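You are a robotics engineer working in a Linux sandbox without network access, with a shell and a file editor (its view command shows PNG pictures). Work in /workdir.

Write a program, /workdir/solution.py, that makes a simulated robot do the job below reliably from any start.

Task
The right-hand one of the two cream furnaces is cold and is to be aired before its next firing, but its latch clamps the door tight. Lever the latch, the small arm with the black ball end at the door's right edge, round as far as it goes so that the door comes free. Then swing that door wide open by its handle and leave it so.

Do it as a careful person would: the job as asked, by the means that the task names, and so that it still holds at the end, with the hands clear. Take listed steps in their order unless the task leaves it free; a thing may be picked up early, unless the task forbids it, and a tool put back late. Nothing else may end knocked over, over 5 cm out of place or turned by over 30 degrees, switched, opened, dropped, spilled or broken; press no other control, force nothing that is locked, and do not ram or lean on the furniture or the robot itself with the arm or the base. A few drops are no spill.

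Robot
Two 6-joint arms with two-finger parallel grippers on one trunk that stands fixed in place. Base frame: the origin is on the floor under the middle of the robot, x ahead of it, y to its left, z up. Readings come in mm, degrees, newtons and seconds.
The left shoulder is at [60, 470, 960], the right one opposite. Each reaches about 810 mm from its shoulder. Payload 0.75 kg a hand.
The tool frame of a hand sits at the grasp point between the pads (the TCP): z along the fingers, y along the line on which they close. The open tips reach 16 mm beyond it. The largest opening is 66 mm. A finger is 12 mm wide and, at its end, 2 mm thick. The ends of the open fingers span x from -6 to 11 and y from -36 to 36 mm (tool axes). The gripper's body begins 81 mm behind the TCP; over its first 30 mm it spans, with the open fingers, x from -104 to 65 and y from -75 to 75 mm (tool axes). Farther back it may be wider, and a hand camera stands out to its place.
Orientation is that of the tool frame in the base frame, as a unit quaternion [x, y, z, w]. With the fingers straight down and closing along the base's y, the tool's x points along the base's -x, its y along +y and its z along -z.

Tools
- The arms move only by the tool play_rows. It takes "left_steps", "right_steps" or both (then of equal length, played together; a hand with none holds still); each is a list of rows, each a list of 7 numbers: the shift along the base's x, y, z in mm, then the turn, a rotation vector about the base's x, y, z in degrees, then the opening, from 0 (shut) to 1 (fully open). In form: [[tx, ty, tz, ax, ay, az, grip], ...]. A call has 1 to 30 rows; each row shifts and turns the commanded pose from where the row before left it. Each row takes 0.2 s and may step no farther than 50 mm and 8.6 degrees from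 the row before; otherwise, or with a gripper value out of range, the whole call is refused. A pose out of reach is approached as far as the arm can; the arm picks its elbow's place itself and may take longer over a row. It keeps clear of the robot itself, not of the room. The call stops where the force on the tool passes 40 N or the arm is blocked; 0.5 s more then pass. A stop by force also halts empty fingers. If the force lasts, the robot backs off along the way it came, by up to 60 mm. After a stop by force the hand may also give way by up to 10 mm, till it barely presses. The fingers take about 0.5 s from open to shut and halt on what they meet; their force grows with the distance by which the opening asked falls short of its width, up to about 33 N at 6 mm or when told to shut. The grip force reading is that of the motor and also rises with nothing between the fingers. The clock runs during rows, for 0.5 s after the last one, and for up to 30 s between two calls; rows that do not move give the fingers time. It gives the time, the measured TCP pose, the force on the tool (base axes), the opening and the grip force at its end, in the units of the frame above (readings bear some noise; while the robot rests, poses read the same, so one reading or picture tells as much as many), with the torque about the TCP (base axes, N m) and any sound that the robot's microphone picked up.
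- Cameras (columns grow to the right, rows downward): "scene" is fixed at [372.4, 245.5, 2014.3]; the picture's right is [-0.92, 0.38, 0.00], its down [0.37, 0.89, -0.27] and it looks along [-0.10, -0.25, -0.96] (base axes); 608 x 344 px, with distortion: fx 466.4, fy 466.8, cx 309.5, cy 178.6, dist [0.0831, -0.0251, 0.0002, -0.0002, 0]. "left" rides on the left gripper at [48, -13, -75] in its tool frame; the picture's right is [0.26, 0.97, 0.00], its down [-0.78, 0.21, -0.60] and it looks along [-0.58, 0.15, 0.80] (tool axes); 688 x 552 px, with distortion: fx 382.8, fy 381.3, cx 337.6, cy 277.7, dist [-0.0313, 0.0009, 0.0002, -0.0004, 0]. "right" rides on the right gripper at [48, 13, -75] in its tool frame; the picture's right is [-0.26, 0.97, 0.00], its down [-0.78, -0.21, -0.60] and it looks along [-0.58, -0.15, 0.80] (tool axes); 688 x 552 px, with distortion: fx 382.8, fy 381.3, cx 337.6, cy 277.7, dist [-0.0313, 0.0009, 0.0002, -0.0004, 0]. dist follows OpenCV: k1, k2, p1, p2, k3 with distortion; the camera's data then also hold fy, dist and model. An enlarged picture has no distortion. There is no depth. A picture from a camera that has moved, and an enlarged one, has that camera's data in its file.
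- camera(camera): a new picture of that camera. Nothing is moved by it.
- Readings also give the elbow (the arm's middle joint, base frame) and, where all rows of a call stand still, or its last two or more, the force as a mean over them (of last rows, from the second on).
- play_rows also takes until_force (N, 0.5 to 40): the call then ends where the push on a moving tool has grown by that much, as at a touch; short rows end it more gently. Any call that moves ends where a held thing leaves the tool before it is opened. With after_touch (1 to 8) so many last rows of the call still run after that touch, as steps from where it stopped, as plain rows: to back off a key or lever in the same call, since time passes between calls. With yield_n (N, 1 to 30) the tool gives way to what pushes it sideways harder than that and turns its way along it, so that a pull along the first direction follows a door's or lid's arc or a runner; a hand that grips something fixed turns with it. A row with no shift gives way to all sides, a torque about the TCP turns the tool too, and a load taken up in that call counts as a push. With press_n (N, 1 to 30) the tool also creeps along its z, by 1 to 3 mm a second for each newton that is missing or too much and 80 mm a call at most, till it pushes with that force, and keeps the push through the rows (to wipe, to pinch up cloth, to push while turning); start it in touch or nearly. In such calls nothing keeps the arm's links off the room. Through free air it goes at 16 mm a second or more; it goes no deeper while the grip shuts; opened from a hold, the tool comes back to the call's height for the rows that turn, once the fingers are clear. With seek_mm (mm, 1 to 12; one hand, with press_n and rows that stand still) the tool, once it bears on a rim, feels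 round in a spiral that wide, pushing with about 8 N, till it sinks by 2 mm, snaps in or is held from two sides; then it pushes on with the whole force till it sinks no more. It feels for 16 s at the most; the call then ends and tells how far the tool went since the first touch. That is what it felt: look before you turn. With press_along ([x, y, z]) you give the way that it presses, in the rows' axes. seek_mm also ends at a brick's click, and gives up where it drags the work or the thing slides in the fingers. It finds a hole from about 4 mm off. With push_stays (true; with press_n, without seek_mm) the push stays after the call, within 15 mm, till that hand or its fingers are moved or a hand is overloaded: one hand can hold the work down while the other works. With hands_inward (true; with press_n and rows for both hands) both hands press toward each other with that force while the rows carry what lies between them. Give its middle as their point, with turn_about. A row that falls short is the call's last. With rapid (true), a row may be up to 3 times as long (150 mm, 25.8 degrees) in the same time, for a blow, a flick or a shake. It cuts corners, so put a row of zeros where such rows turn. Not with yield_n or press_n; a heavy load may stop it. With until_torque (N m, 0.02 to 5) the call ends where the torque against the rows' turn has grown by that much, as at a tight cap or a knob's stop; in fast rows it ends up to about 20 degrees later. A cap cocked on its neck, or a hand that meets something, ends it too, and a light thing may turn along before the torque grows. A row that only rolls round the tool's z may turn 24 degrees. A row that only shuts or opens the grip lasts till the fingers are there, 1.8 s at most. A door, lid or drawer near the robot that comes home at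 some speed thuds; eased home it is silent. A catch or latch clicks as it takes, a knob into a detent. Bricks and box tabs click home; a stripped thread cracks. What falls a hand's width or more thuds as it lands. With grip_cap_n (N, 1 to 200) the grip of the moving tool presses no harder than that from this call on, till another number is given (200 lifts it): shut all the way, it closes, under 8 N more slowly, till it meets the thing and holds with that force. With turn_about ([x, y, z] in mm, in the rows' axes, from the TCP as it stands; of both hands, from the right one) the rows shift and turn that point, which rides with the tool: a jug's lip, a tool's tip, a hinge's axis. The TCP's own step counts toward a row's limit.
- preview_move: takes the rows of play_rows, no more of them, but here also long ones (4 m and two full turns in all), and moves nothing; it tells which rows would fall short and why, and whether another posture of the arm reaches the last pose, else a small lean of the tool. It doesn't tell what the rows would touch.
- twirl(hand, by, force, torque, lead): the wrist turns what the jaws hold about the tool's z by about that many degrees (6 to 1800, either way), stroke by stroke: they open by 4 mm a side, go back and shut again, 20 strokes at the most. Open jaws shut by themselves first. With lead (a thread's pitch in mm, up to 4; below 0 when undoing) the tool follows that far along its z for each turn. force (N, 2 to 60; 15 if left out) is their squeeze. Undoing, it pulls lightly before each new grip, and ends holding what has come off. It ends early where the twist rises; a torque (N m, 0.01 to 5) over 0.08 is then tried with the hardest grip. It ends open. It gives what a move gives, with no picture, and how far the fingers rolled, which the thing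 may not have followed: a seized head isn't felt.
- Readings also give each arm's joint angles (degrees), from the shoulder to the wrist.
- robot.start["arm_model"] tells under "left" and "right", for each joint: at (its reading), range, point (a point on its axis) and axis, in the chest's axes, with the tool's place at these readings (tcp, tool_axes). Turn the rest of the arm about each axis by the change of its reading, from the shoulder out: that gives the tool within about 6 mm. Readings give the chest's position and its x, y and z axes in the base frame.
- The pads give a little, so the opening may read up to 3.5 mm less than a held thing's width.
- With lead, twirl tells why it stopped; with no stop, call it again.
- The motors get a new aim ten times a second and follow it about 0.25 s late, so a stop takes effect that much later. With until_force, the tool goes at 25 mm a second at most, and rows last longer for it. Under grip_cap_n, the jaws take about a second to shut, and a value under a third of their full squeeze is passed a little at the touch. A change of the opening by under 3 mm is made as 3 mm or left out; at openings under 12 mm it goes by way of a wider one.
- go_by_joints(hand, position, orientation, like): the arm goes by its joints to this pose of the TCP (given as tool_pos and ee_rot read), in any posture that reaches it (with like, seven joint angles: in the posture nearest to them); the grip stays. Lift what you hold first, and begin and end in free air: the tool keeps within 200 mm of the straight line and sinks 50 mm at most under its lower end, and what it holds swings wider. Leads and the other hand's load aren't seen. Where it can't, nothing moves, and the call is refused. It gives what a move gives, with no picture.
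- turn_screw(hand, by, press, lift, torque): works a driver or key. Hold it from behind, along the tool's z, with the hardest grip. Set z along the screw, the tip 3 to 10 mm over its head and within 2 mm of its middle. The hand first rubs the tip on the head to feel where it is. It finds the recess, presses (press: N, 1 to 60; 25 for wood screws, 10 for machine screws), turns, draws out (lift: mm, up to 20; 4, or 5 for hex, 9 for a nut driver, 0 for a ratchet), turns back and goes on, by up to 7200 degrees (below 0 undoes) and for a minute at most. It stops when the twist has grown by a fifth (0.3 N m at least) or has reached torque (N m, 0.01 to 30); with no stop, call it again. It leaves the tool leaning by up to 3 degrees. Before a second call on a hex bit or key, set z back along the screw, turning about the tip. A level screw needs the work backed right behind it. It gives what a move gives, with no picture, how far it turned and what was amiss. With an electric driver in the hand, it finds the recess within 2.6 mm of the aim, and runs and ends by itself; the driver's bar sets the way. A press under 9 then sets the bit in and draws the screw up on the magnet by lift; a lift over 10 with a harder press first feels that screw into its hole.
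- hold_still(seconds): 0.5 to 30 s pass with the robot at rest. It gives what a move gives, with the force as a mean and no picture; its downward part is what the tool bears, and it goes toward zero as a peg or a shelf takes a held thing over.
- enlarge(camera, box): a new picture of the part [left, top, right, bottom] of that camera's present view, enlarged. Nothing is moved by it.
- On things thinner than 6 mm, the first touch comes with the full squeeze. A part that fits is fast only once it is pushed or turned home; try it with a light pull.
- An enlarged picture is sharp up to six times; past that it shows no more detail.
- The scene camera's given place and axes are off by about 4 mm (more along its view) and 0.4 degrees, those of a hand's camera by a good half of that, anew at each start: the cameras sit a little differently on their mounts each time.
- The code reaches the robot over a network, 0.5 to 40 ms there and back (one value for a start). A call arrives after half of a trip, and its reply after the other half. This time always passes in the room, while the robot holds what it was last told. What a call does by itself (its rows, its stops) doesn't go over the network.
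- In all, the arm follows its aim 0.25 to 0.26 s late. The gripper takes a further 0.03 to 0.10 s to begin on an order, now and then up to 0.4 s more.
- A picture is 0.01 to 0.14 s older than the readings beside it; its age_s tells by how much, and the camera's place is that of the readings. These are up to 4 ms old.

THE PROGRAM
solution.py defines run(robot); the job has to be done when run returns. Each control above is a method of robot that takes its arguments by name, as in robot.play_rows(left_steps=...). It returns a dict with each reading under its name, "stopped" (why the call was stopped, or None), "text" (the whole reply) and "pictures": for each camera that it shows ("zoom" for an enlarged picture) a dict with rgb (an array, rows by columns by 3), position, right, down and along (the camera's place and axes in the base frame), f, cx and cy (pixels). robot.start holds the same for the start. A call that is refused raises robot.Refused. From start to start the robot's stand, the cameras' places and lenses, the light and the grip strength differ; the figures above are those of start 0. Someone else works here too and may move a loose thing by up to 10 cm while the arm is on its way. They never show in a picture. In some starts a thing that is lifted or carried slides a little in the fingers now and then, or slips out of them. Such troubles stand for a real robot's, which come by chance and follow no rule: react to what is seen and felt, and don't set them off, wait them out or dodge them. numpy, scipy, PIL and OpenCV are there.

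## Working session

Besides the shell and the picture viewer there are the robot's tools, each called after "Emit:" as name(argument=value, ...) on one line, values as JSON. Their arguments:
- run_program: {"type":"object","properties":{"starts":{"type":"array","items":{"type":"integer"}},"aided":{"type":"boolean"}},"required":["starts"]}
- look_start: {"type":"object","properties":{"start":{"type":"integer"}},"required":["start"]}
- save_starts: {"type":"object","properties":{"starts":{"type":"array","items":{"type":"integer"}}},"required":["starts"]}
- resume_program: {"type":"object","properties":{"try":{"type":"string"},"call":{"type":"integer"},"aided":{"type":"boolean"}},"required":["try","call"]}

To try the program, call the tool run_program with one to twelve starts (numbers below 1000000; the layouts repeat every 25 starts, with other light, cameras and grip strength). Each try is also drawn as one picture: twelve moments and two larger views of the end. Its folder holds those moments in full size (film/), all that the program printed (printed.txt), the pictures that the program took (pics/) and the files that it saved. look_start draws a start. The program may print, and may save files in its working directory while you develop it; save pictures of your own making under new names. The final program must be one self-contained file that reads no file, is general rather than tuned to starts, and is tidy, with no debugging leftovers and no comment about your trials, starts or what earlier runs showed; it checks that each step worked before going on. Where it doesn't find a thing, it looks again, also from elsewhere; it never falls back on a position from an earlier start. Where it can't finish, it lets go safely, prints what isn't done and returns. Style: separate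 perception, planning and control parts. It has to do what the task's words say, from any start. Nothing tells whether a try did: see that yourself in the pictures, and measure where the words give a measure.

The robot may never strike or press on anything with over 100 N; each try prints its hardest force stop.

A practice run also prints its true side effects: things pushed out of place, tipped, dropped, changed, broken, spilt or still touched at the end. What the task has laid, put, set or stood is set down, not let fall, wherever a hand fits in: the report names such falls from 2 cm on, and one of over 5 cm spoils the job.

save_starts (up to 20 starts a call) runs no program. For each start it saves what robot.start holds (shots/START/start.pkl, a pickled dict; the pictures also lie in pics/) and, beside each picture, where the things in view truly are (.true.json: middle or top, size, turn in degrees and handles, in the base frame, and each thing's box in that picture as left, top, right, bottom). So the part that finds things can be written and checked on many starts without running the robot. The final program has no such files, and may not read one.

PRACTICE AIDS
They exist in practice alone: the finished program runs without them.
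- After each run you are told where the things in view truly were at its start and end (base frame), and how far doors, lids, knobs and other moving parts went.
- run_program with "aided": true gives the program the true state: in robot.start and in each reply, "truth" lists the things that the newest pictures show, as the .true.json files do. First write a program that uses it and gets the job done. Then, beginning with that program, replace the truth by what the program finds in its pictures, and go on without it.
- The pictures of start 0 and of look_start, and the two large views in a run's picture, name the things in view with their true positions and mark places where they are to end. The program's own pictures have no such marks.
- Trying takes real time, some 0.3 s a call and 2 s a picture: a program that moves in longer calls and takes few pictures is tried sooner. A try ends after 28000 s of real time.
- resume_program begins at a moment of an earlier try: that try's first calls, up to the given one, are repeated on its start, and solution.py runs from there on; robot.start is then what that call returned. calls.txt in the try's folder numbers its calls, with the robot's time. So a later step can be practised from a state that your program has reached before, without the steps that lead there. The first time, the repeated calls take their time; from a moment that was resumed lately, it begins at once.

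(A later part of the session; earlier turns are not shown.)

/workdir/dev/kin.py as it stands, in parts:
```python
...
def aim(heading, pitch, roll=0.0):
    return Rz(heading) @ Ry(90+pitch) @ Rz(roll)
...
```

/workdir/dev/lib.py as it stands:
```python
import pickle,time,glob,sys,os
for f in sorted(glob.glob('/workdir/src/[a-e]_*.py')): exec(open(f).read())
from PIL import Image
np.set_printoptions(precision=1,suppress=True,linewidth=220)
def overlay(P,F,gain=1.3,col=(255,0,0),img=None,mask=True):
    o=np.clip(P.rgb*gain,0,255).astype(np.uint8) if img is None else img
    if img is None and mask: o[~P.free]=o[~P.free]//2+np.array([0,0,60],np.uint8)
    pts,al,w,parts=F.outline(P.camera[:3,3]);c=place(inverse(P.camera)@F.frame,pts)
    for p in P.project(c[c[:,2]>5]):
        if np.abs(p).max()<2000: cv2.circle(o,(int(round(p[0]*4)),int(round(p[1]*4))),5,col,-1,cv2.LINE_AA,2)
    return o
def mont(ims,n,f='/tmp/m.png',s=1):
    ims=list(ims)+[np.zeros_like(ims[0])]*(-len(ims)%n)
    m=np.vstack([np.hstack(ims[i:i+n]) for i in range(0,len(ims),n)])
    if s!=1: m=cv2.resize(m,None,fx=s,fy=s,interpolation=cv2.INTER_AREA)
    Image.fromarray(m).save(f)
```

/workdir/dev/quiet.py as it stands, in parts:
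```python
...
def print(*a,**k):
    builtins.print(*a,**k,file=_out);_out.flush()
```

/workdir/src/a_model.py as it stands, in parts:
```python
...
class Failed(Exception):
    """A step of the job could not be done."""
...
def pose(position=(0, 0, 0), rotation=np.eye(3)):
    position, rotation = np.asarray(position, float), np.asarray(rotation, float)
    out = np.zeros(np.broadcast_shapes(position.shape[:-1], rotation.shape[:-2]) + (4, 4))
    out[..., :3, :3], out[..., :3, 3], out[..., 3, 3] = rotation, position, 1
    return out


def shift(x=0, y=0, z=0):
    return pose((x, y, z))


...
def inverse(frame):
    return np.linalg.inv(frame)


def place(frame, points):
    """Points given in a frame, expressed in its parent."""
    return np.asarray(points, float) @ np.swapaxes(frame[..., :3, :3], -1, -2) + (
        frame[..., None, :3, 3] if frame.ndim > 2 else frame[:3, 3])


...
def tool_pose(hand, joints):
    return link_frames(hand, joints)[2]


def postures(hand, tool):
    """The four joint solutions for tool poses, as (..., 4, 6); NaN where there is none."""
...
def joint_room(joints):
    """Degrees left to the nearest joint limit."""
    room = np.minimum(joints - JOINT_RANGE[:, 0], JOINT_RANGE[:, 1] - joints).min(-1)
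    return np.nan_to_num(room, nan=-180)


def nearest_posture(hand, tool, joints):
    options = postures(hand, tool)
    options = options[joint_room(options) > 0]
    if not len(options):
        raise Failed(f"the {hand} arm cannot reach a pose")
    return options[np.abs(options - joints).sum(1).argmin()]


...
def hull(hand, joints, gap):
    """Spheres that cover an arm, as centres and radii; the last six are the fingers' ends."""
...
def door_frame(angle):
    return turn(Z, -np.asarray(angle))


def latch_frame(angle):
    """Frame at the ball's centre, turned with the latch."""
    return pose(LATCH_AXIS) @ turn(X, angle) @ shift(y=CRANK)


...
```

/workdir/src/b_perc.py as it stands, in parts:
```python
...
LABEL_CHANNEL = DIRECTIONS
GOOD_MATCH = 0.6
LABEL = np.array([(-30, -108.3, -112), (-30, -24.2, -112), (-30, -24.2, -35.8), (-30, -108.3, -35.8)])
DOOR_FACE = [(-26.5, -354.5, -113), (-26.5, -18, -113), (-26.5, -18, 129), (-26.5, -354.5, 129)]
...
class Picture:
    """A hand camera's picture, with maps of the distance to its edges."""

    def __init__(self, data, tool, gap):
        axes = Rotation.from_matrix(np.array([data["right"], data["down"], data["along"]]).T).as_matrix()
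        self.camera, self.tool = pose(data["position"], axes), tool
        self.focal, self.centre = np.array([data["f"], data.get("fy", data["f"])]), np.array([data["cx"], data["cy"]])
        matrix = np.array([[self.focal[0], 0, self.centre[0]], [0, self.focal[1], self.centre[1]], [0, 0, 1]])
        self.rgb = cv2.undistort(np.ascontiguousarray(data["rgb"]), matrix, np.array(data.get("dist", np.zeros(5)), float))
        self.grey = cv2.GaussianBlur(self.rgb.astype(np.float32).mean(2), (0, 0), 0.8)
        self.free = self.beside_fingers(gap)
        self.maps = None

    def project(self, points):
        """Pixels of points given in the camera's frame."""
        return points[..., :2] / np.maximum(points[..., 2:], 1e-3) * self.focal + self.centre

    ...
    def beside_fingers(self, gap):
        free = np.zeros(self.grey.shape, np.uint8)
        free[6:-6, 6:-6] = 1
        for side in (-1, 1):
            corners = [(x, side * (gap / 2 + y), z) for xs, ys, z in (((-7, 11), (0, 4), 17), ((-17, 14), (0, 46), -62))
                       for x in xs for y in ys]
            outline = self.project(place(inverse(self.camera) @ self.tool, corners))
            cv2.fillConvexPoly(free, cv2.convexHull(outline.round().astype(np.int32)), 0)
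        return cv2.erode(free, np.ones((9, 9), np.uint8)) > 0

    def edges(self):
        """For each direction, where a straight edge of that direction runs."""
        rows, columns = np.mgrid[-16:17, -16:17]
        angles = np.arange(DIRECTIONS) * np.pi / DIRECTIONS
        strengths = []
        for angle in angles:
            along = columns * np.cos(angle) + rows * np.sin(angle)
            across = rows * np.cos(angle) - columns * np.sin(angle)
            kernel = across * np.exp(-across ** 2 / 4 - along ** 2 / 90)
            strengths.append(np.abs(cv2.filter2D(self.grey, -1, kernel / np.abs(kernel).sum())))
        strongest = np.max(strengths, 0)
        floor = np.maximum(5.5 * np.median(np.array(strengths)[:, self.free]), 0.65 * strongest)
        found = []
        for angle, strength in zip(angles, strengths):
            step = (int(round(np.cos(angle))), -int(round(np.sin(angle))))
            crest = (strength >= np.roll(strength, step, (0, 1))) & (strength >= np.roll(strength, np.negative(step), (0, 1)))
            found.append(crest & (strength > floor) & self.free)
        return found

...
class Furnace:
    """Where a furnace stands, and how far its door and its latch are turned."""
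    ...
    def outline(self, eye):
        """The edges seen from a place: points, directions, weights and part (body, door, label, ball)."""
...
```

View /tmp/m.png

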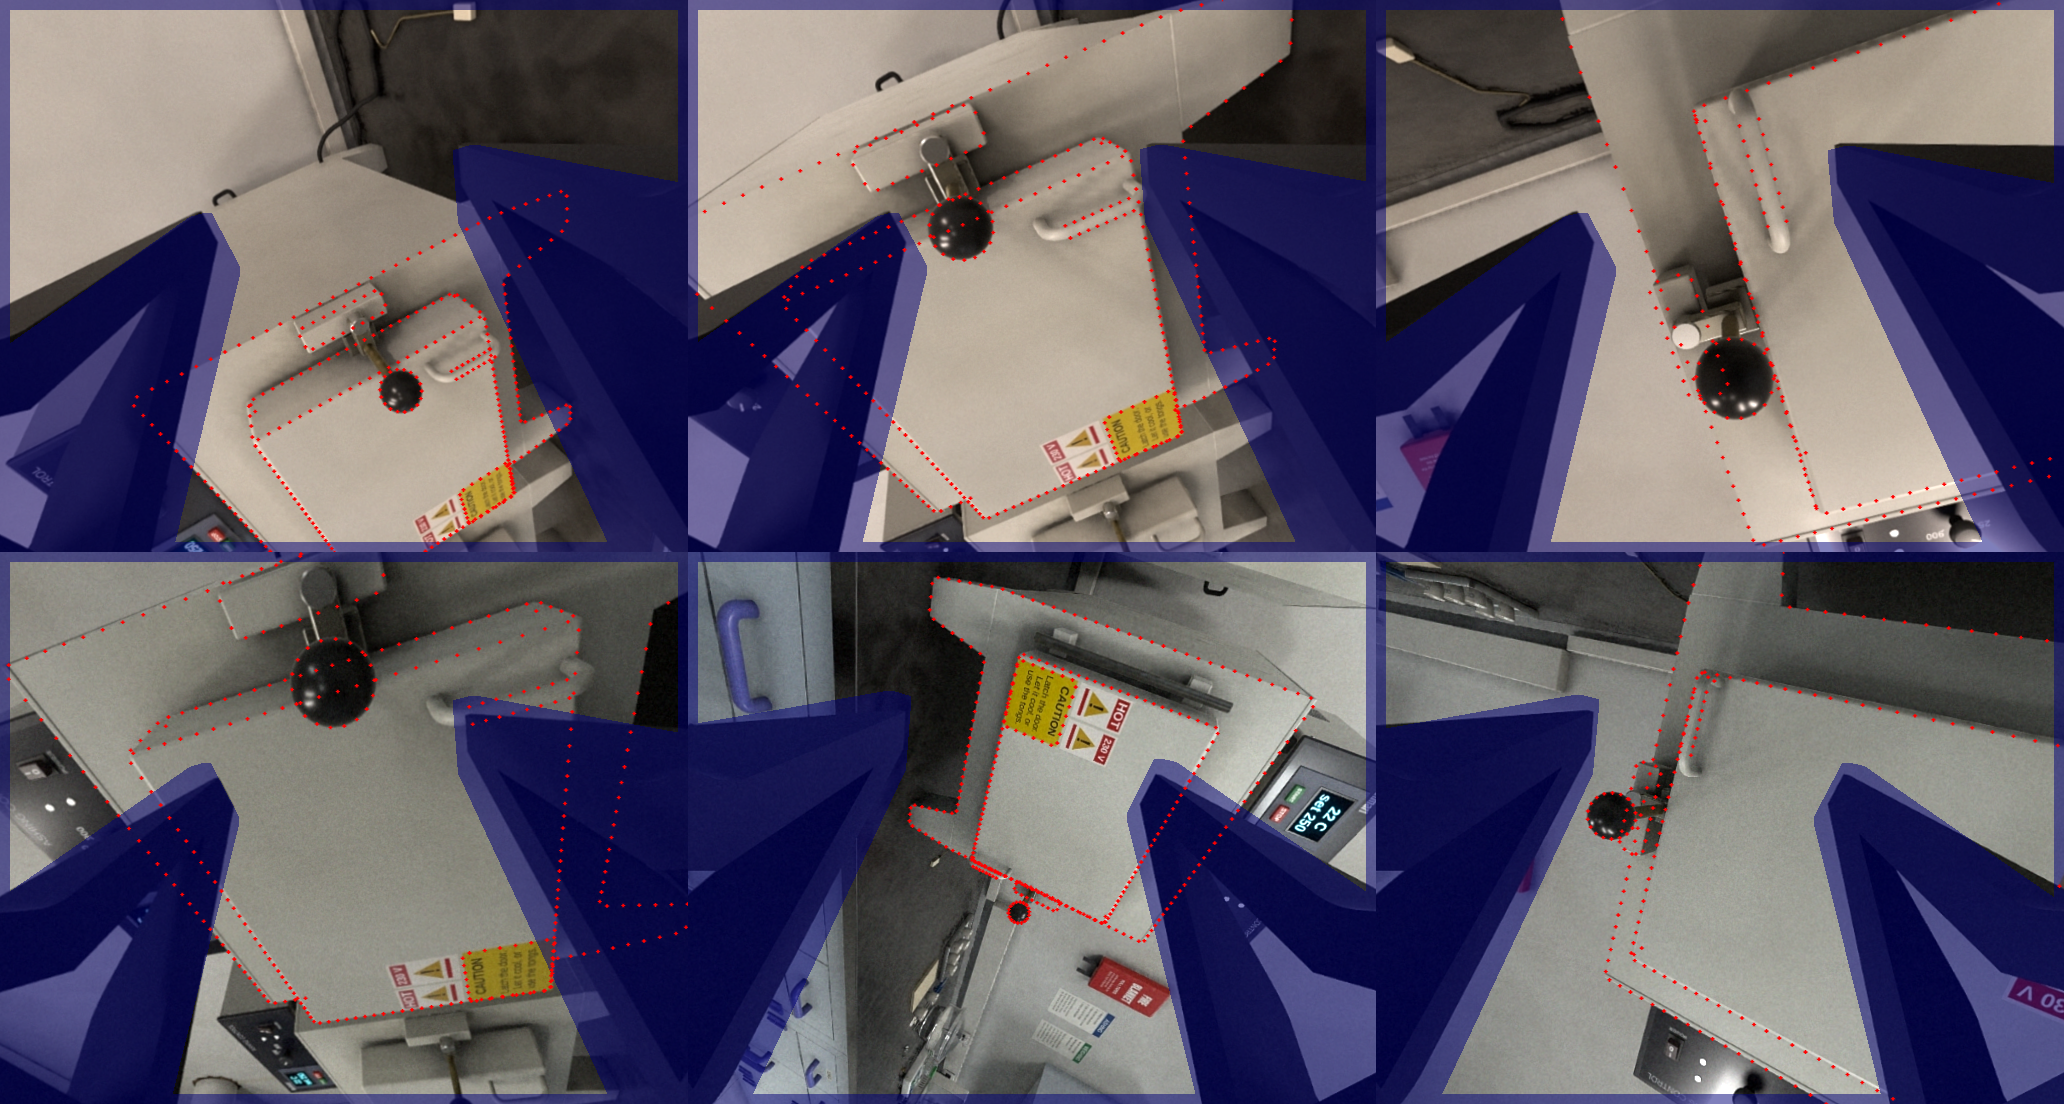

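```bash
cd /workdir/src && python3 - <<'E'
s=open('b_perc.py').read()
s=s.replace("((-17, 14), (0, 46), -62)","((-22, 14), (0, 46), -62)").replace("GOOD_MATCH = 0.6\n","GOOD_MATCH = 0.65\n")
s=s.replace('''    def __init__(self, data, tool, gap):''','''    def __init__(self, data, read_tool, tool, gap):''').replace('''self.camera, self.tool = pose(data["position"], axes), tool''','''self.mount = inverse(read_tool) @ pose(data["position"], axes)
        self.camera, self.tool = tool @ self.mount, tool''').replace("place(inverse(self.camera) @ self.tool, corners)","place(inverse(self.mount), corners)")
s=s.replace('''    def edges(self):''','''    def shows(self, points):
        """Whether points given in the camera's frame fall in the picture, beside the fingers."""
        pixels = np.clip(self.project(points), 0, np.array(self.grey.shape[::-1]) - 1).astype(int)
        return self.free[pixels[..., 1], pixels[..., 0]]

    def edges(self):''')
open('b_perc.py','w').write(s)
E
cat > c_plan.py <<'E'


# ----------------------------------------------------------------------------- planning

REST = {"left": np.array([-55., -45, 112, 0, 110, 0]), "right": np.array([-55., -45, 112, 0, 110, 0])}
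STANDOFF, BACK_OFF = 70.0, 45.0
HANDLE_GAP, RELEASE_GAP = 32.0, 22.0
LATCH_SLIP = 45.0


def box_distance(points, frame, boxes):
    low, high = np.array(boxes, float).transpose(1, 0, 2)
    local = place(inverse(frame), points)[..., None, :]
    outside = np.maximum(low - local, local - high)
    return (np.linalg.norm(np.maximum(outside, 0), axis=-1) + np.minimum(outside.max(-1), 0)).min(-1)


def sphere_distance(centres, radii, others, other_radii):
    between = np.linalg.norm(centres[..., :, None, :] - others[..., None, :, :], axis=-1)
    return (between - radii[:, None] - other_radii).min((-1, -2))


class Room:
    """What one arm has to keep clear of: the furnaces, the robot's deck, itself and the other arm."""

    def __init__(self, hand, furnace, other_joints):
        self.hand, self.furnace = hand, furnace
        self.other = hull("left" if hand == "right" else "right", other_joints, FULL_GAP)

    def clearance(self, joints, gap=FULL_GAP, door=None, working=False):
        """Free distance round the arm; negative where it collides or the joints are out of range."""
        result = np.full(joints.shape[:-1], -1000.0)
        valid = joint_room(joints) > 4
        if not valid.any():
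            return result
        centres, radii = hull(self.hand, joints[valid], gap)
        if self.furnace is None:
            distance = 310 - centres[..., 0]
        else:
            frame = self.furnace.frame
            leaf = frame @ door_frame(self.furnace.door if door is None else door)
            distance = np.min([box_distance(centres, frame, BODY_BOXES),
                               box_distance(centres, frame @ NEIGHBOUR, BODY_BOXES + DOOR_BOXES + [HANDLE_BOX]),
                               box_distance(centres, leaf, DOOR_BOXES)], 0)
            handle = box_distance(centres, leaf, [HANDLE_BOX])
            if working:
                distance[:, -6:] += 25
                handle[:, -10:] = np.inf
            distance = np.minimum(distance, handle)
        distance[:, 12:] = np.minimum(distance[:, 12:], box_distance(centres[:, 12:], pose(), ROBOT_BOXES))
        result[valid] = np.min([(distance - radii).min(1), sphere_distance(centres, radii, *self.other),
                                sphere_distance(centres[:, 20:], radii[20:], centres[:, :8], radii[:8]) + 10], 0)
        return result


def route(room, start, goal, gap):
    """Joint waypoints from start to goal that keep clear of the room."""
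    ends = room.clearance(np.array([start, goal]), gap)

    def free(a, b):
        line = np.linspace(a, b, int(np.abs(b - a).max() / 4) + 2)
        from_ends = np.abs(line[:, None] - np.array([start, goal])).max(2)
        return (room.clearance(line, gap) >= np.minimum((ends - 3 + 0.5 * from_ends).min(1), 35)).all()

    def length(path):
        return np.linalg.norm(np.diff(path, axis=0) * (1, 1, 1, 0.4, 0.5, 0.2), axis=1).sum()

    if free(start, goal):
        return [goal]
    random = np.random.default_rng(0)
    vias = start + random.random((900, 1)) * (goal - start) + random.normal(size=(900, 6)) * random.uniform(5, 60, (900, 1))
    vias = sorted(vias[room.clearance(vias, gap) > 25], key=lambda via: length([start, via, goal]))
    firsts, lasts = [], []
    for via in vias:
        first, last = free(start, via), free(via, goal)
        if first and last:
            return [via, goal]
        firsts, lasts = firsts + [via] * int(first), lasts + [via] * int(last)
    for pair in sorted(itertools.product(firsts[:30], lasts[:30]), key=lambda pair: length([start, *pair, goal])):
        if free(*pair):
            return [*pair, goal]
    raise Failed(f"the {room.hand} arm finds no free way")


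def strain(joints):
    """How near postures come to a joint limit, a stretched elbow or a straight wrist."""
    shortfalls = [(15 - joint_room(joints)) / 5, (60 - joints[..., 2]) / 10, (30 - np.abs(joints[..., 4])) / 8]
    return np.nan_to_num((np.maximum(shortfalls, 0) ** 2).sum(0), nan=np.inf)


def easiest(room, tools, joints, margin):
    """The free posture for one of these tool poses that is most easily taken from the present one."""
    options = postures(room.hand, tools).reshape(-1, 6)
    options = options[room.clearance(options) > margin]
    if not len(options):
        raise Failed(f"the {room.hand} arm finds no free posture")
    return options[(strain(options) + np.abs(options - joints).sum(1) / 100).argmin()]


def viewpoints(room, picture, parts):
    """Postures from which the hand's camera sees these parts of the furnace well: the best first, each unlike the others."""
    furnace = room.furnace
    grid = np.array(list(itertools.product((150, 240, 330), range(-560, 141, 100), range(-60, 61, 20), (-90, 0, 90))), float)
    spots = np.stack([grid[:, 0], furnace.frame[1, 3] + grid[:, 1], np.full(len(grid), furnace.frame[2, 3] + 30)], 1)
    tools = aim(spots, grid[:, 2], 20, grid[:, 3])
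    options = postures(room.hand, tools)
    effort = np.where(room.clearance(options) > 40, strain(options) + np.abs(options - REST[room.hand]).sum(-1) / 400, np.inf)
    rated = []
    for tool, joints, efforts in zip(tools, options, effort):
        if efforts.min() < 2:
            camera = tool @ picture.mount
            points, _, weights, part = furnace.outline(camera[:3, 3])
            seen = place(inverse(camera) @ furnace.frame, points)
            worth = weights * np.isin(part, parts) * picture.shows(seen) * np.minimum(1, 320 / np.linalg.norm(seen, axis=1))
            rated.append((worth.sum() - 10 * efforts.min(), joints[efforts.argmin()]))
    chosen = []
    for _, joints in sorted(rated, key=lambda entry: -entry[0]):
        if all(np.abs(joints - other).max() > 40 for other in chosen):
            chosen.append(joints)
    return chosen


def latch_grip(furnace, angle, back=0.0, roll=0.0):
    """Tool pose at the ball: fingers along the latch's axis, closing along the ball's way."""
    return furnace.frame @ latch_frame(angle) @ aim((-back, 0, 0), 0, 0, roll - 90)


def plan_latch(room, angle):
    """The posture in front of the ball, and the hand's roll, from which the wrist can turn the latch to its stop."""
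    best = (np.inf, None, None)
    for roll in (0, 180):
        turns = np.linspace(angle, LATCH_TRAVEL, 13)
        tools = [latch_grip(room.furnace, angle, back, roll) for back in (STANDOFF, STANDOFF / 2)]
        tools += [latch_grip(room.furnace, a, 0, roll + slip) for a, slip in zip(turns, np.linspace(0, LATCH_SLIP, 13))]
        paths = postures(room.hand, np.array(tools))
        smooth = np.abs(np.diff(paths, axis=0)).max((0, 2)) < 40
        costs = np.where(smooth & (room.clearance(paths, 40, working=True).min(0) > 0), strain(paths).sum(0) + roll / 90, np.inf)
        if costs.min() < best[0]:
            best = (costs.min(), paths[0, costs.argmin()], roll)
    if best[1] is None:
        raise Failed("the latch is out of reach")
    return best[1:]


def handle_grip(furnace, door, slant, pitch, roll, back=0.0):
    """Tool pose at the handle; slant is the fingers' heading against the door's normal."""
    return furnace.frame @ door_frame(door) @ aim(HANDLE, slant, pitch, roll) @ shift(z=-back)


class Swing:
    """One hold on the handle: the door angles passed, the hand's slant at each, and the posture to begin from."""

    def __init__(self, angles, slants, pitch, roll, standoff):
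        self.angles, self.slants, self.pitch, self.roll, self.standoff = angles, slants, pitch, roll, standoff

    def grip(self, furnace, door, back=0.0):
        return handle_grip(furnace, door, np.interp(door, self.angles, self.slants), self.pitch, self.roll, back)


def plan_swings(room, limit=DOOR_TRAVEL):
    """For each door angle at which the hand can take the handle, the hold that opens the door farthest.

    The handle is a round bar, so the hand may slant in it as the door turns; dynamic programming picks that slant.
    """
    furnace = room.furnace
    angles = np.linspace(furnace.door, limit, max(2, int((limit - furnace.door) / 3) + 2))
    roll, pitch, slant = np.meshgrid((0., 180), (10., 20, 30, 40), np.arange(-30., 79, 3), indexing="ij")

    def reachable(door, back, gap, among):
        joints = postures(room.hand, handle_grip(furnace, door, slant, pitch, roll, back))
        joints[~among] = np.nan
        return joints, room.clearance(joints, gap, door, working=True)

    def follows(joints, door, backs, gap, among):
        for back in backs:
            after, clearance = reachable(door, back, gap, among)
            among, joints = among & (clearance > 8) & (np.abs(after - joints).max(-1) < 30), after
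        return joints, among

    swings, onward, later, later_value = [], [], None, None
    for index in reversed(range(len(angles))):
        door = angles[index]
        joints, clearance = reachable(door, 0, 10, np.ones(slant.shape + (4,), bool))
        usable = (clearance > 10) & (joints[..., 2] > 35)
        cost = strain(joints) + (np.maximum(25 - clearance, 0) / 6) ** 2 + ((slant / 45) ** 2 + roll / 900)[..., None]
        can_leave = follows(joints, door, (BACK_OFF / 2, BACK_OFF), RELEASE_GAP, usable)[1]
        choices = [np.where(can_leave, 100 * (limit - door), np.inf)]
        for step in (-1, 0, 1) if later is not None else ():
            jump = np.abs(np.roll(later, -step, 2) - joints).max(-1)
            choices.append(np.where(jump < 18, np.roll(later_value, -step, 2) + 0.5 * abs(step) + (jump / 12) ** 2, np.inf))
        later, later_value = joints, np.where(usable, cost + np.min(choices, 0), np.inf)
        onward.insert(0, np.argmin(choices, 0))
        easy = usable & (np.abs(slant) <= 21)[..., None] & (joints[..., 2] > 55) & (pitch <= 30)[..., None]
        standoff, can_come = follows(joints, door, (STANDOFF / 2, STANDOFF), HANDLE_GAP, easy)
        starts = np.where(can_come, later_value, np.inf)
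        if np.isfinite(starts.min()):
            r, p, s, branch = first = np.unravel_index(starts.argmin(), starts.shape)
            slants = []
            for choice in onward:
                slants.append(slant[r, p, s])
                if choice[r, p, s, branch] == 0:
                    break
                s += choice[r, p, s, branch] - 2
            swings.insert(0, Swing(angles[index:index + len(slants)], slants, pitch[r, p, 0], roll[r, p, 0], standoff[first]))
    return swings
E
cat > /tmp/t4.py <<'E'
exec(open('/workdir/dev/lib.py').read())
b,V=pickle.load(open(f'/workdir/runs/010_start3/views.pkl','rb'))
PP={V[i][0]:Picture(V[i][4],pose(V[i][2],V[i][3]),pose(V[i][2],V[i][3]),66) for i in (3,12)}
for name,xy in dict(A=(596,245),B=(546,245),D=(596,195),C=(396,295)).items():
    F=Furnace(shift(*xy,1066));print(name)
    t=time.time();print(' latch',plan_latch(Room('right',F,REST['left']),0),plan_latch(Room('right',F,REST['left']),80))
    v=viewpoints(Room('left',F,REST['right']),PP['left'],(0,1,2,3));print(' views',[(tool_pose('left',q)[:3,3].round(),q.round()) for q in v[:3]],time.time()-t)
    t=time.time();S=plan_swings(Room('left',F,REST['right']));print(' left',time.time()-t,[(round(s.angles[0]),round(s.angles[-1])) for s in S])
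    best=max(s.angles[-1] for s in S)
    for s in [s for s in S if s.angles[-1]>best-1][0:7:6]:
        print('  ',s.angles[[0,-1]],s.pitch,s.roll,np.array(s.slants),s.standoff)
        q=s.standoff
        for a in s.angles:
            q=nearest_posture('left',s.grip(F,a),q)
            if a in list(s.angles[::6])+[s.angles[-1]]: print('      ',round(a),q,Room('left',F,REST['right']).clearance(q[None],10,a,True))
    F2=Furnace(F.frame,s.angles[-1]);qq=nearest_posture('left',s.grip(F,a,BACK_OFF),q);t=time.time()
    print('  exit',qq,Room('left',F2,REST['right']).clearance(np.array([qq,REST['left']]),22),route(Room('left',F2,REST['right']),qq,REST['left'],22),time.time()-t)
    v=viewpoints(Room('right',F2,REST['left']),PP['right'],(1,2));print(' views',[(tool_pose('right',q)[:3,3].round(),q.round()) for q in v[:3]])
    S=plan_swings(Room('right',F,REST['left']),30);s=S[0];print(' right',s.angles[[0,-1]],s.pitch,s.roll,np.array(s.slants),s.standoff)
print(tool_pose('left',REST['left'])[:3,3],tool_pose('right',REST['right'])[:3,3])
E
python3 /tmp/t4.py
```

```text
A
 latch (array([  60.3,   17. ,  106.1, -107.3,   65.4, -143.2]), 180) (array([ 58.6,  11.3, 108.7,  73. , -63.2, -65.9]), 0)
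 views [(array([ 330.,  185., 1096.]), array([ 75.,   3., 105., -69.,  88.,  18.])), (array([ 330.,  185., 1096.]), array([ 35., -25., 133.,  81.,  24.,   0.])), (array([ 330.,  -15., 1096.]), array([ 71.,   7.,  99., 102., -29.,  -2.]))] 0.556952953338623
 left 10.249306201934814 [(3, 110), (6, 110), (9, 110), (12, 110), (15, 110), (18, 110), (21, 110), (24, 110), (27, 110), (30, 110), (33, 110), (36, 110), (39, 110), (42, 110), (45, 110), (48, 110), (51, 110), (54, 110), (56, 110), (59, 110), (62, 110), (65, 110), (68, 110), (71, 110), (74, 110), (77, 110), (80, 110), (83, 110), (86, 110), (89, 110), (92, 110), (95, 110), (98, 110), (101, 110), (104, 110), (107, 110), (110, 110)]
   [  3. 110.] 10.0 0.0 [-21. -18. -15. -12.  -9.  -9.  -9.  -9.  -9.  -9.  -9.  -9.  -9.  -9.  -9.  -9.  -9.  -9.  -9.  -9.  -9.  -6.  -3.   0.   3.   6.   9.  12.  15.  15.  18.  21.  24.  27.  30.  33.  36.] [ 63.7  37.1  77.8  75.6 -40.5 -63.1]
       3 [ 59.1  49.7  56.5  84.2 -34.8 -75.9] [32.1]
       21 [ 65.1  32.   89.8  64.1 -39.2 -50.9] [32.7]
       39 [ 63.7  14.1 120.8  26.5 -37.6 -18.7] [32.7]
       56 [ 52.   -1.5 143.6 -19.5 -43.5  12. ] [32.7]
       74 [ 29.6 -15.6 158.8 -53.5 -54.6  29.3] [33.2]
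       92 [-11.6 -16.4 159.5 -92.7 -79.5  37.5] [32.2]
       110 [ -34.9   -3.   145.6 -111.1  -93.2   35.2] [32.]
   [ 20.8 110. ] 10.0 0.0 [-3. -3. -3. -3. -3. -3. -3. -3. -3. -3. -3. -3. -3. -3. -3. -3. -3.  0.  3.  6.  9. 12. 15. 15. 18. 21. 24. 27. 30. 33. 36.] [ 73.3  25.3  99.   73.8 -51.2 -53.7]
       21 [ 67.   34.2  85.9  72.8 -44.9 -57.1] [33.2]
       39 [ 66.9  15.1 119.2  40.1 -40.6 -27.9] [33.2]
       56 [ 57.   -1.9 144.2  -3.7 -42.3   2.3] [33.2]
       74 [ 29.6 -15.6 158.8 -53.5 -54.6  29.3] [33.2]
       92 [-11.6 -16.4 159.5 -92.7 -79.5  37.5] [32.2]
       110 [ -34.9   -3.   145.6 -111.1  -93.2   35.2] [32.]
  exit [ -44.8   -1.7  141.5 -118.8 -100.    35.1] [ 24.  167.4] [array([-55., -45., 112.,   0., 110.,   0.])] 0.010215520858764648
 views [(array([ 150.,  185., 1096.]), array([ 90.,  28.,  68., 118., -33., -21.])), (array([ 240.,   85., 1096.]), array([ 90.,  28.,  69., -71.,  69.,  -1.])), (array([ 150.,   85., 1096.]), array([ 91.,   9.,  97., -78.,  29.,  87.]))]
 right [ 0. 30.] 10.0 0.0 [6. 6. 6. 6. 6. 6. 6. 6. 6. 6. 6. 6.] [  58.3   22.9  103.1 -105.4   53.9  127.6]
B
 latch (array([  67. ,   13.5,  111.5, -103.7,   71.3, -142.8]), 180) (array([ 65.5,   7.4, 114.2,  76.6, -69.4, -66. ]), 0)
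 views [(array([ 240.,  185., 1096.]), array([ 89.,   1., 107., -64., 101.,  24.])), (array([ 240.,   85., 1096.]), array([ 82., -14., 124.,  98., -40.,   7.])), (array([ 240., -115., 1096.]), array([ 90.,  35.,  56., 111., -70.,  -6.]))] 0.45835161209106445
 left 10.07263469696045 [(0, 95), (3, 110), (6, 110), (9, 110), (12, 110), (15, 110), (18, 110), (21, 110), (24, 110), (27, 110), (30, 110), (33, 110), (36, 110), (39, 110), (42, 110), (45, 110), (48, 110), (51, 110), (54, 110), (56, 110), (59, 110), (62, 110), (65, 110), (68, 110), (71, 110), (74, 110), (77, 110), (80, 110), (83, 110), (86, 110), (89, 110), (92, 110), (95, 110), (98, 110), (101, 110), (104, 110), (107, 110), (110, 110)]
   [  3. 110.] 20.0 0.0 [-15. -12.  -9.  -6.  -3.   0.   0.   0.   0.   0.   0.   0.   0.   0.   0.   0.   0.   0.   0.   0.   0.   0.   3.   6.   9.  12.  15.  18.  21.  24.  27.  30.  33.  36.  39.  42.  45.] [ 70.1  35.4  71.7 102.  -49.3 -84.4]
       3 [ 64.7  46.6  55.8 106.  -45.3 -92.2] [33.1]
       21 [ 72.7  30.5  85.2  94.4 -47.8 -73. ] [34.3]
       39 [ 75.3  10.2 118.2  70.4 -36.6 -51.8] [34.3]
       56 [ 70.6 -10.4 144.2  30.9 -26.5 -23.3] [34.3]
       74 [ 52.8 -34.6 162.1 -35.4 -20.6  29.3] [33.5]
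       92 [  -9.1  -49.3  167.7 -101.2  -67.2   66.7] [32.]
       110 [ -45.   -24.   155.8 -118.   -90.7   44.5] [31.7]
   [ 20.8 110. ] 20.0 0.0 [ 0.  0.  0.  0.  0.  0.  0.  0.  0.  0.  0.  0.  0.  0.  0.  0.  3.  6.  9. 12. 15. 18. 21. 24. 27. 30. 33. 36. 39. 42. 45.] [ 79.5  22.   94.4  96.3 -53.9 -71.3]
       21 [ 72.7  30.5  85.2  94.4 -47.8 -73. ] [34.3]
       39 [ 75.3  10.2 118.2  70.4 -36.6 -51.8] [34.3]
       56 [ 70.6 -10.4 144.2  30.9 -26.5 -23.3] [34.3]
       74 [ 52.8 -34.6 162.1 -35.4 -20.6  29.3] [33.5]
       92 [  -9.1  -49.3  167.7 -101.2  -67.2   66.7] [32.]
       110 [ -45.   -24.   155.8 -118.   -90.7   44.5] [31.7]
  exit [ -58.1  -22.6  150.9 -126.7 -101.    42. ] [ 23.2 120.8] [array([-55., -45., 112.,   0., 110.,   0.])] 0.010206222534179688
 views [(array([ 150.,   85., 1096.]), array([100.,  30.,  66., -71.,  79.,   2.])), (array([ 150.,  185., 1096.]), array([ 90.,  28.,  68., -62.,  33.,  69.])), (array([ 150.,  -15., 1096.]), array([ 99.,  -1., 110., -78.,  55.,  10.]))]
 right [ 0. 30.] 10.0 0.0 [3. 3. 3. 3. 3. 3. 3. 3. 3. 3. 3. 3.] [ 65.5  21.1 106.2 -98.9  62.2 127. ]
D
 latch (array([  56.3,   10.3,  116.2, -111.7,   63.5, -138.3]), 180) (array([ 54.2,   4.4, 118.2,  68.7, -60.5, -61.7]), 0)
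 views [(array([ 330.,  135., 1096.]), array([ 77.,  12.,  93., -69.,  91.,  16.])), (array([ 330.,  -65., 1096.]), array([ 73.,  16.,  87., 107., -32.,  -7.])), (array([ 240.,   35., 1096.]), array([ 89.,   5., 103., -75.,  65., 101.]))] 0.401339054107666
 left 9.819714546203613 [(12, 110), (15, 110), (18, 110), (21, 110), (24, 110), (27, 110), (30, 110), (33, 110), (36, 110), (39, 110), (42, 110), (45, 110), (48, 110), (51, 110), (54, 110), (56, 110), (59, 110), (62, 110), (65, 110), (68, 110), (71, 110), (74, 110), (77, 110), (80, 110), (83, 110), (86, 110), (89, 110), (92, 110), (95, 110), (98, 110), (101, 110), (104, 110), (107, 110), (110, 110)]
   [ 11.9 110. ] 10.0 0.0 [-15. -12.  -9.  -6.  -6.  -6.  -6.  -6.  -6.  -6.  -6.  -6.  -6.  -6.  -6.  -6.  -6.  -6.  -6.  -6.  -6.  -3.   0.   3.   6.   9.   9.   9.   9.   9.  12.  15.  18.  21.] [ 69.4  37.7  76.7  77.9 -42.9 -64.7]
       12 [ 64.6  50.   56.   85.5 -37.2 -76.7] [32.3]
       30 [ 68.9  30.4  92.7  60.6 -38.3 -47.8] [32.9]
       48 [ 65.9  12.5 123.4  20.3 -37.4 -14.2] [32.9]
       65 [ 50.7  -2.3 144.6 -29.1 -45.5  17.6] [32.9]
       83 [ 24.2 -13.2 156.6 -64.7 -60.5  33.1] [32.9]
       101 [ -10.3   -4.3  147.2 -103.5  -87.6   36.7] [32.5]
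       110 [ -20.2    0.9  140.4 -111.2  -93.8   36.2] [32.1]
   [ 29.7 110. ] 10.0 0.0 [-3. -3. -3. -3. -3. -3. -3. -3. -3. -3. -3. -3. -3. -3. -3. -3.  0.  3.  6.  9.  9.  9.  9.  9. 12. 15. 18. 21.] [ 75.9  21.9 104.8  66.7 -47.2 -48.4]
       30 [ 70.   31.4  90.9  65.5 -41.  -51.3] [33.2]
       48 [ 67.6  12.9 122.8  27.6 -38.5 -19.2] [33.2]
       65 [ 53.2  -2.8 145.2 -21.8 -44.2  13.3] [33.2]
       83 [ 24.2 -13.2 156.6 -64.7 -60.5  33.1] [32.9]
       101 [ -10.3   -4.3  147.2 -103.5  -87.6   36.7] [32.5]
       110 [ -20.2    0.9  140.4 -111.2  -93.8   36.2] [32.1]
  exit [ -29.1    2.2  136.4 -118.1 -100.2   36.3] [ 23.9 170.2] [array([-55., -45., 112.,   0., 110.,   0.])] 0.010335445404052734
 views [(array([ 150.,  135., 1096.]), array([ 90.,  18.,  84., 109., -30., -10.])), (array([ 240.,   35., 1096.]), array([ 90.,  18.,  85., -73.,  67.,   5.])), (array([ 150.,   35., 1096.]), array([ 91.,  -0., 109., -82.,  29.,  93.]))]
 right [ 0. 30.] 10.0 0.0 [0. 0. 0. 0. 0. 0. 0. 0. 0. 0. 0. 0.] [  56.7   19.9  108.1 -103.4   57.8  128.9]
C
 latch (array([  90.5,   16.7,  106.6,  -89.7,   90.5, -146.8]), 180) (array([ 90.6,  10.4, 109.9,  90.3, -90.5, -69.6]), 0)
 views [(array([ 150.,  235., 1096.]), array([106.,  -6., 115., -56., 114.,  33.])), (array([ 150.,  -65., 1096.]), array([100.,  25.,  73., 109., -78.,   4.])), (array([ 150.,  235., 1096.]), array([ 93., -59., 149., -56.,  38., 152.]))] 0.372450590133667
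 left 8.088940382003784 [(0, 92), (3, 92), (6, 92), (9, 92), (12, 92), (15, 92), (18, 92), (21, 92), (24, 92), (27, 92), (30, 92), (33, 92), (36, 92), (39, 92), (42, 92), (45, 89), (48, 89), (51, 86), (54, 86), (56, 83), (59, 83), (62, 80), (65, 80), (68, 77), (71, 77), (74, 77)]
   [ 0.  92.2] 10.0 0.0 [ 9.  9.  9.  9.  9.  9.  9.  9.  9.  9. 12. 15. 18. 21. 24. 27. 30. 33. 36. 39. 42. 45. 48. 51. 54. 57. 60. 63. 66. 69. 72. 75.] [ 88.   48.   57.5 -78.5  93.9 106.4]
       0 [ 80.8  47.9  60.1 -80.5  86.7 107.7] [27.7]
       18 [ 91.6  29.3  94.7 -85.6  78.4 122.9] [32.7]
       36 [104.3  17.5 115.3 -84.9  80.8 132. ] [32.2]
       54 [119.4   9.6 127.8 -74.5  90.5 138.6] [32.]
       71 [137.2   1.2 140.  -60.1  99.9 146.6] [28.2]
       89 [160.2  -7.5 150.8 -38.9 109.3 157.6] [18.6]
       92 [164.7  -8.9 152.3 -34.4 110.9 160. ] [12.8]
   [17.8 92.2] 30.0 0.0 [18. 18. 18. 18. 18. 18. 18. 18. 21. 24. 27. 30. 33. 36. 39. 42. 45. 48. 51. 54. 57. 60. 63. 66. 69. 72.] [ 96.2  27.2  77.2 -59.5  88.2 105.6]
       18 [ 88.9  28.8  81.6 -61.8  79.2 107.4] [34.]
       36 [100.6  10.3 110.7 -66.5  69.6 114.8] [34.]
       54 [115.3  -1.3 126.2 -62.4  76.9 122.9] [33.6]
       71 [133.3 -12.8 138.7 -52.9  88.9 131.7] [26.1]
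       89 [157.8 -25.3 149.1 -37.1 104.7 144.6] [16.6]
       92 [162.9 -27.3 150.5 -33.4 107.7 147.9] [15.]Traceback (most recent call last):
  File "/tmp/t4.py", line 17, in <module>
    print('  exit',qq,Room('left',F2,REST['right']).clearance(np.array([qq,REST['left']]),22),route(Room('left',F2,REST['right']),qq,REST['left'],22),time.time()-t)
                                                                                              ~~~~~^^^^^^^^^^^^^^^^^^^^^^^^^^^^^^^^^^^^^^^^^^^^^^^^^^
  File "<string>", line 82, in route
Failed: the left arm finds no free way
```

```bash
cd /workdir/src && python3 - <<'E'
s=open('c_plan.py').read()
a=s.index("def plan_swings")
s=s[:a]+'''def plan_swing(room, limit):
    """The hold on the handle that opens the door farthest, up to a limit; None if the hand cannot take it.

    The handle is a round bar, so the hand may slant on it as the door turns; dynamic programming picks that slant.
    """
    furnace = room.furnace
    angles = np.linspace(furnace.door, limit, max(2, int((limit - furnace.door) / 3) + 2))
    roll, pitch, slant = np.meshgrid((0., 180), (10., 20, 30), np.arange(-30., 79, 3), indexing="ij")

    def reachable(door, back, gap, among):
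        joints = postures(room.hand, handle_grip(furnace, door, slant, pitch, roll, back))
        joints[~among] = np.nan
        return joints, room.clearance(joints, gap, door, working=True)

    def backed_off(joints, door, distance, gap, among):
        for back in (distance / 2, distance):
            after, clearance = reachable(door, back, gap, among)
            among, joints = among & (clearance > 10) & (np.abs(after - joints).max(-1) < 30), after
        return joints, among

    onward, later, value = [], None, None
    for door in angles[::-1]:
        joints, clearance = reachable(door, 0, 10, np.ones(slant.shape + (4,), bool))
        usable = (clearance > 10) & (joints[..., 2] > 35)
        cost = strain(joints) + (np.maximum(25 - clearance, 0) / 6) ** 2 + ((slant / 45) ** 2 + roll / 900)[..., None]
        choices = [np.where(backed_off(joints, door, BACK_OFF, RELEASE_GAP, usable)[1], 100 * (limit - door), np.inf)]
        for step in (-1, 0, 1) if onward else ():
            jump = np.abs(np.roll(later, -step, 2) - joints).max(-1)
            choices.append(np.where(jump < 18, np.roll(value, -step, 2) + 0.5 * abs(step) + (jump / 12) ** 2, np.inf))
        later, value = joints, np.where(usable, cost + np.min(choices, 0), np.inf)
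        onward.insert(0, np.argmin(choices, 0))

    square = np.isfinite(value) & (np.abs(slant) <= 21)[..., None]
    standoff, can_come = backed_off(later, furnace.door, STANDOFF, HANDLE_GAP, square)
    if not can_come.any():
        return None
    r, p, s, branch = first = np.unravel_index(np.where(can_come, value, np.inf).argmin(), value.shape)
    slants = []
    for choice in onward:
        slants.append(slant[r, p, s])
        if choice[r, p, s, branch] == 0:
            break
        s += choice[r, p, s, branch] - 2
    return Swing(angles[:len(slants)], slants, pitch[r, p, 0], roll[r, p, 0], standoff[first])
'''
s=s.replace('''    ends = room.clearance(np.array([start, goal]), gap)
''','''    ends = room.clearance(np.array([start, goal]), gap)
    margin = min(35, ends.max() - 8)
''').replace("0.5 * from_ends).min(1), 35)","0.3 * from_ends).min(1), margin)").replace("room.clearance(vias, gap) > 25]","room.clearance(vias, gap) > margin]")
s=s.replace('''REST = {"left": np.array([-55., -45, 112, 0, 110, 0]), "right": np.array([-55., -45, 112, 0, 110, 0])}''','''REST = np.array([-55., -45, 112, 0, 110, 0])''').replace("REST[room.hand]","REST")
open('c_plan.py','w').write(s)
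E
cat > /tmp/t4.py <<'E'
exec(open('/workdir/dev/lib.py').read())
for name,xy in dict(A=(596,245),B=(546,245),D=(596,195),C=(396,295)).items():
    F=Furnace(shift(*xy,1066),28,120);print(name)
    t=time.time();s=plan_swing(Room('left',F,REST),110)
    print('  ',s.angles[[0,-1]],s.pitch,s.roll,np.array(s.slants),s.standoff,time.time()-t)
    q=s.standoff
    print('  in',route(Room('left',F,REST),REST,q,32))
    for a in s.angles:
        q=nearest_posture('left',s.grip(F,a),q)
    F2=Furnace(F.frame,s.angles[-1]);qq=nearest_posture('left',s.grip(F,a,BACK_OFF),q);t=time.time()
    print('  exit',qq,Room('left',F2,REST).clearance(np.array([qq,REST]),22))
    try: print(route(Room('left',F2,REST),qq,REST,22),time.time()-t)
    except Failed as e: print(e,time.time()-t)
print(tool_pose('left',REST)[:3,3],tool_pose('right',REST)[:3,3])
E
python3 /tmp/t4.py
```

```text
A
   [ 28. 110.] 10.0 0.0 [-3. -3. -3. -3. -3. -3. -3. -3. -3. -3. -3. -3. -3. -3. -3.  0.  3.  6.  9. 12. 15. 15. 18. 21. 24. 27. 30. 33. 36.] [ 73.9  16.8 113.3  63.7 -48.4 -44.1] 6.131450414657593
  in [array([ 29.1, -11. , 125.5,  34.7,  27.8, -37.9]), array([ 73.9,  16.8, 113.3,  63.7, -48.4, -44.1])]
  exit [ -44.8   -1.7  141.5 -118.8 -100.    35.1] [ 24.  167.4]
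[array([-55., -45., 112.,   0., 110.,   0.])] 0.011296510696411133
B
   [ 28. 110.] 20.0 0.0 [ 0.  0.  0.  0.  0.  0.  0.  0.  0.  0.  0.  0.  0.  0.  3.  6.  9. 12. 15. 18. 21. 24. 27. 30. 33. 36. 39. 42. 45.] [ 81.3  12.9 108.6  89.9 -48.9 -65.1] 5.314640045166016
  in [array([ 58.2, -12.2, 108. ,  55.9,   0.2, -58.7]), array([ 81.3,  12.9, 108.6,  89.9, -48.9, -65.1])]
  exit [ -58.1  -22.6  150.9 -126.7 -101.    42. ] [ 23.2 120.8]
[array([-55., -45., 112.,   0., 110.,   0.])] 0.011789321899414062
D
   [ 28. 110.] 10.0 0.0 [-3. -3. -3. -3. -3. -3. -3. -3. -3. -3. -3. -3. -3. -3. -3. -3. -3.  0.  3.  6.  6.  6.  6.  6.  9. 12. 15. 18. 21.] [ 75.8  24.  101.2  69.4 -47.9 -50.9] 5.415251016616821
  in [array([ 56.6,   3.7, 101.1,  61.7,  -7. ,   3.4]), array([ 75.8,  24. , 101.2,  69.4, -47.9, -50.9])]
  exit [ -29.1    2.2  136.4 -118.1 -100.2   36.3] [ 23.9 170.2]
[array([-55., -45., 112.,   0., 110.,   0.])] 0.01088571548461914
C
   [28.  92.4] 30.0 0.0 [21. 21. 21. 21. 21. 21. 24. 27. 30. 33. 36. 39. 42. 45. 48. 51. 54. 57. 60. 63. 66. 69. 72.] [103.6  17.6  92.6 -59.7  85.5 110.7] 3.5299489498138428
  in [array([100.4,  -7.7,  84. , -47.2, 103. ,  93.2]), array([103.6,  17.6,  92.6, -59.7,  85.5, 110.7])]
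  exit [170.4 -23.3 142.6 -28.3 114.2 151.4] [20.7 21.8]
[array([ 73.3, -30. ,  64.7,  -3.1,  75.2,   3.3]), array([-55., -45., 112.,   0., 110.,   0.])] 2.1220130920410156
[ 126.9  565.5 1132. ] [ 126.9 -565.5 1132. ]
```

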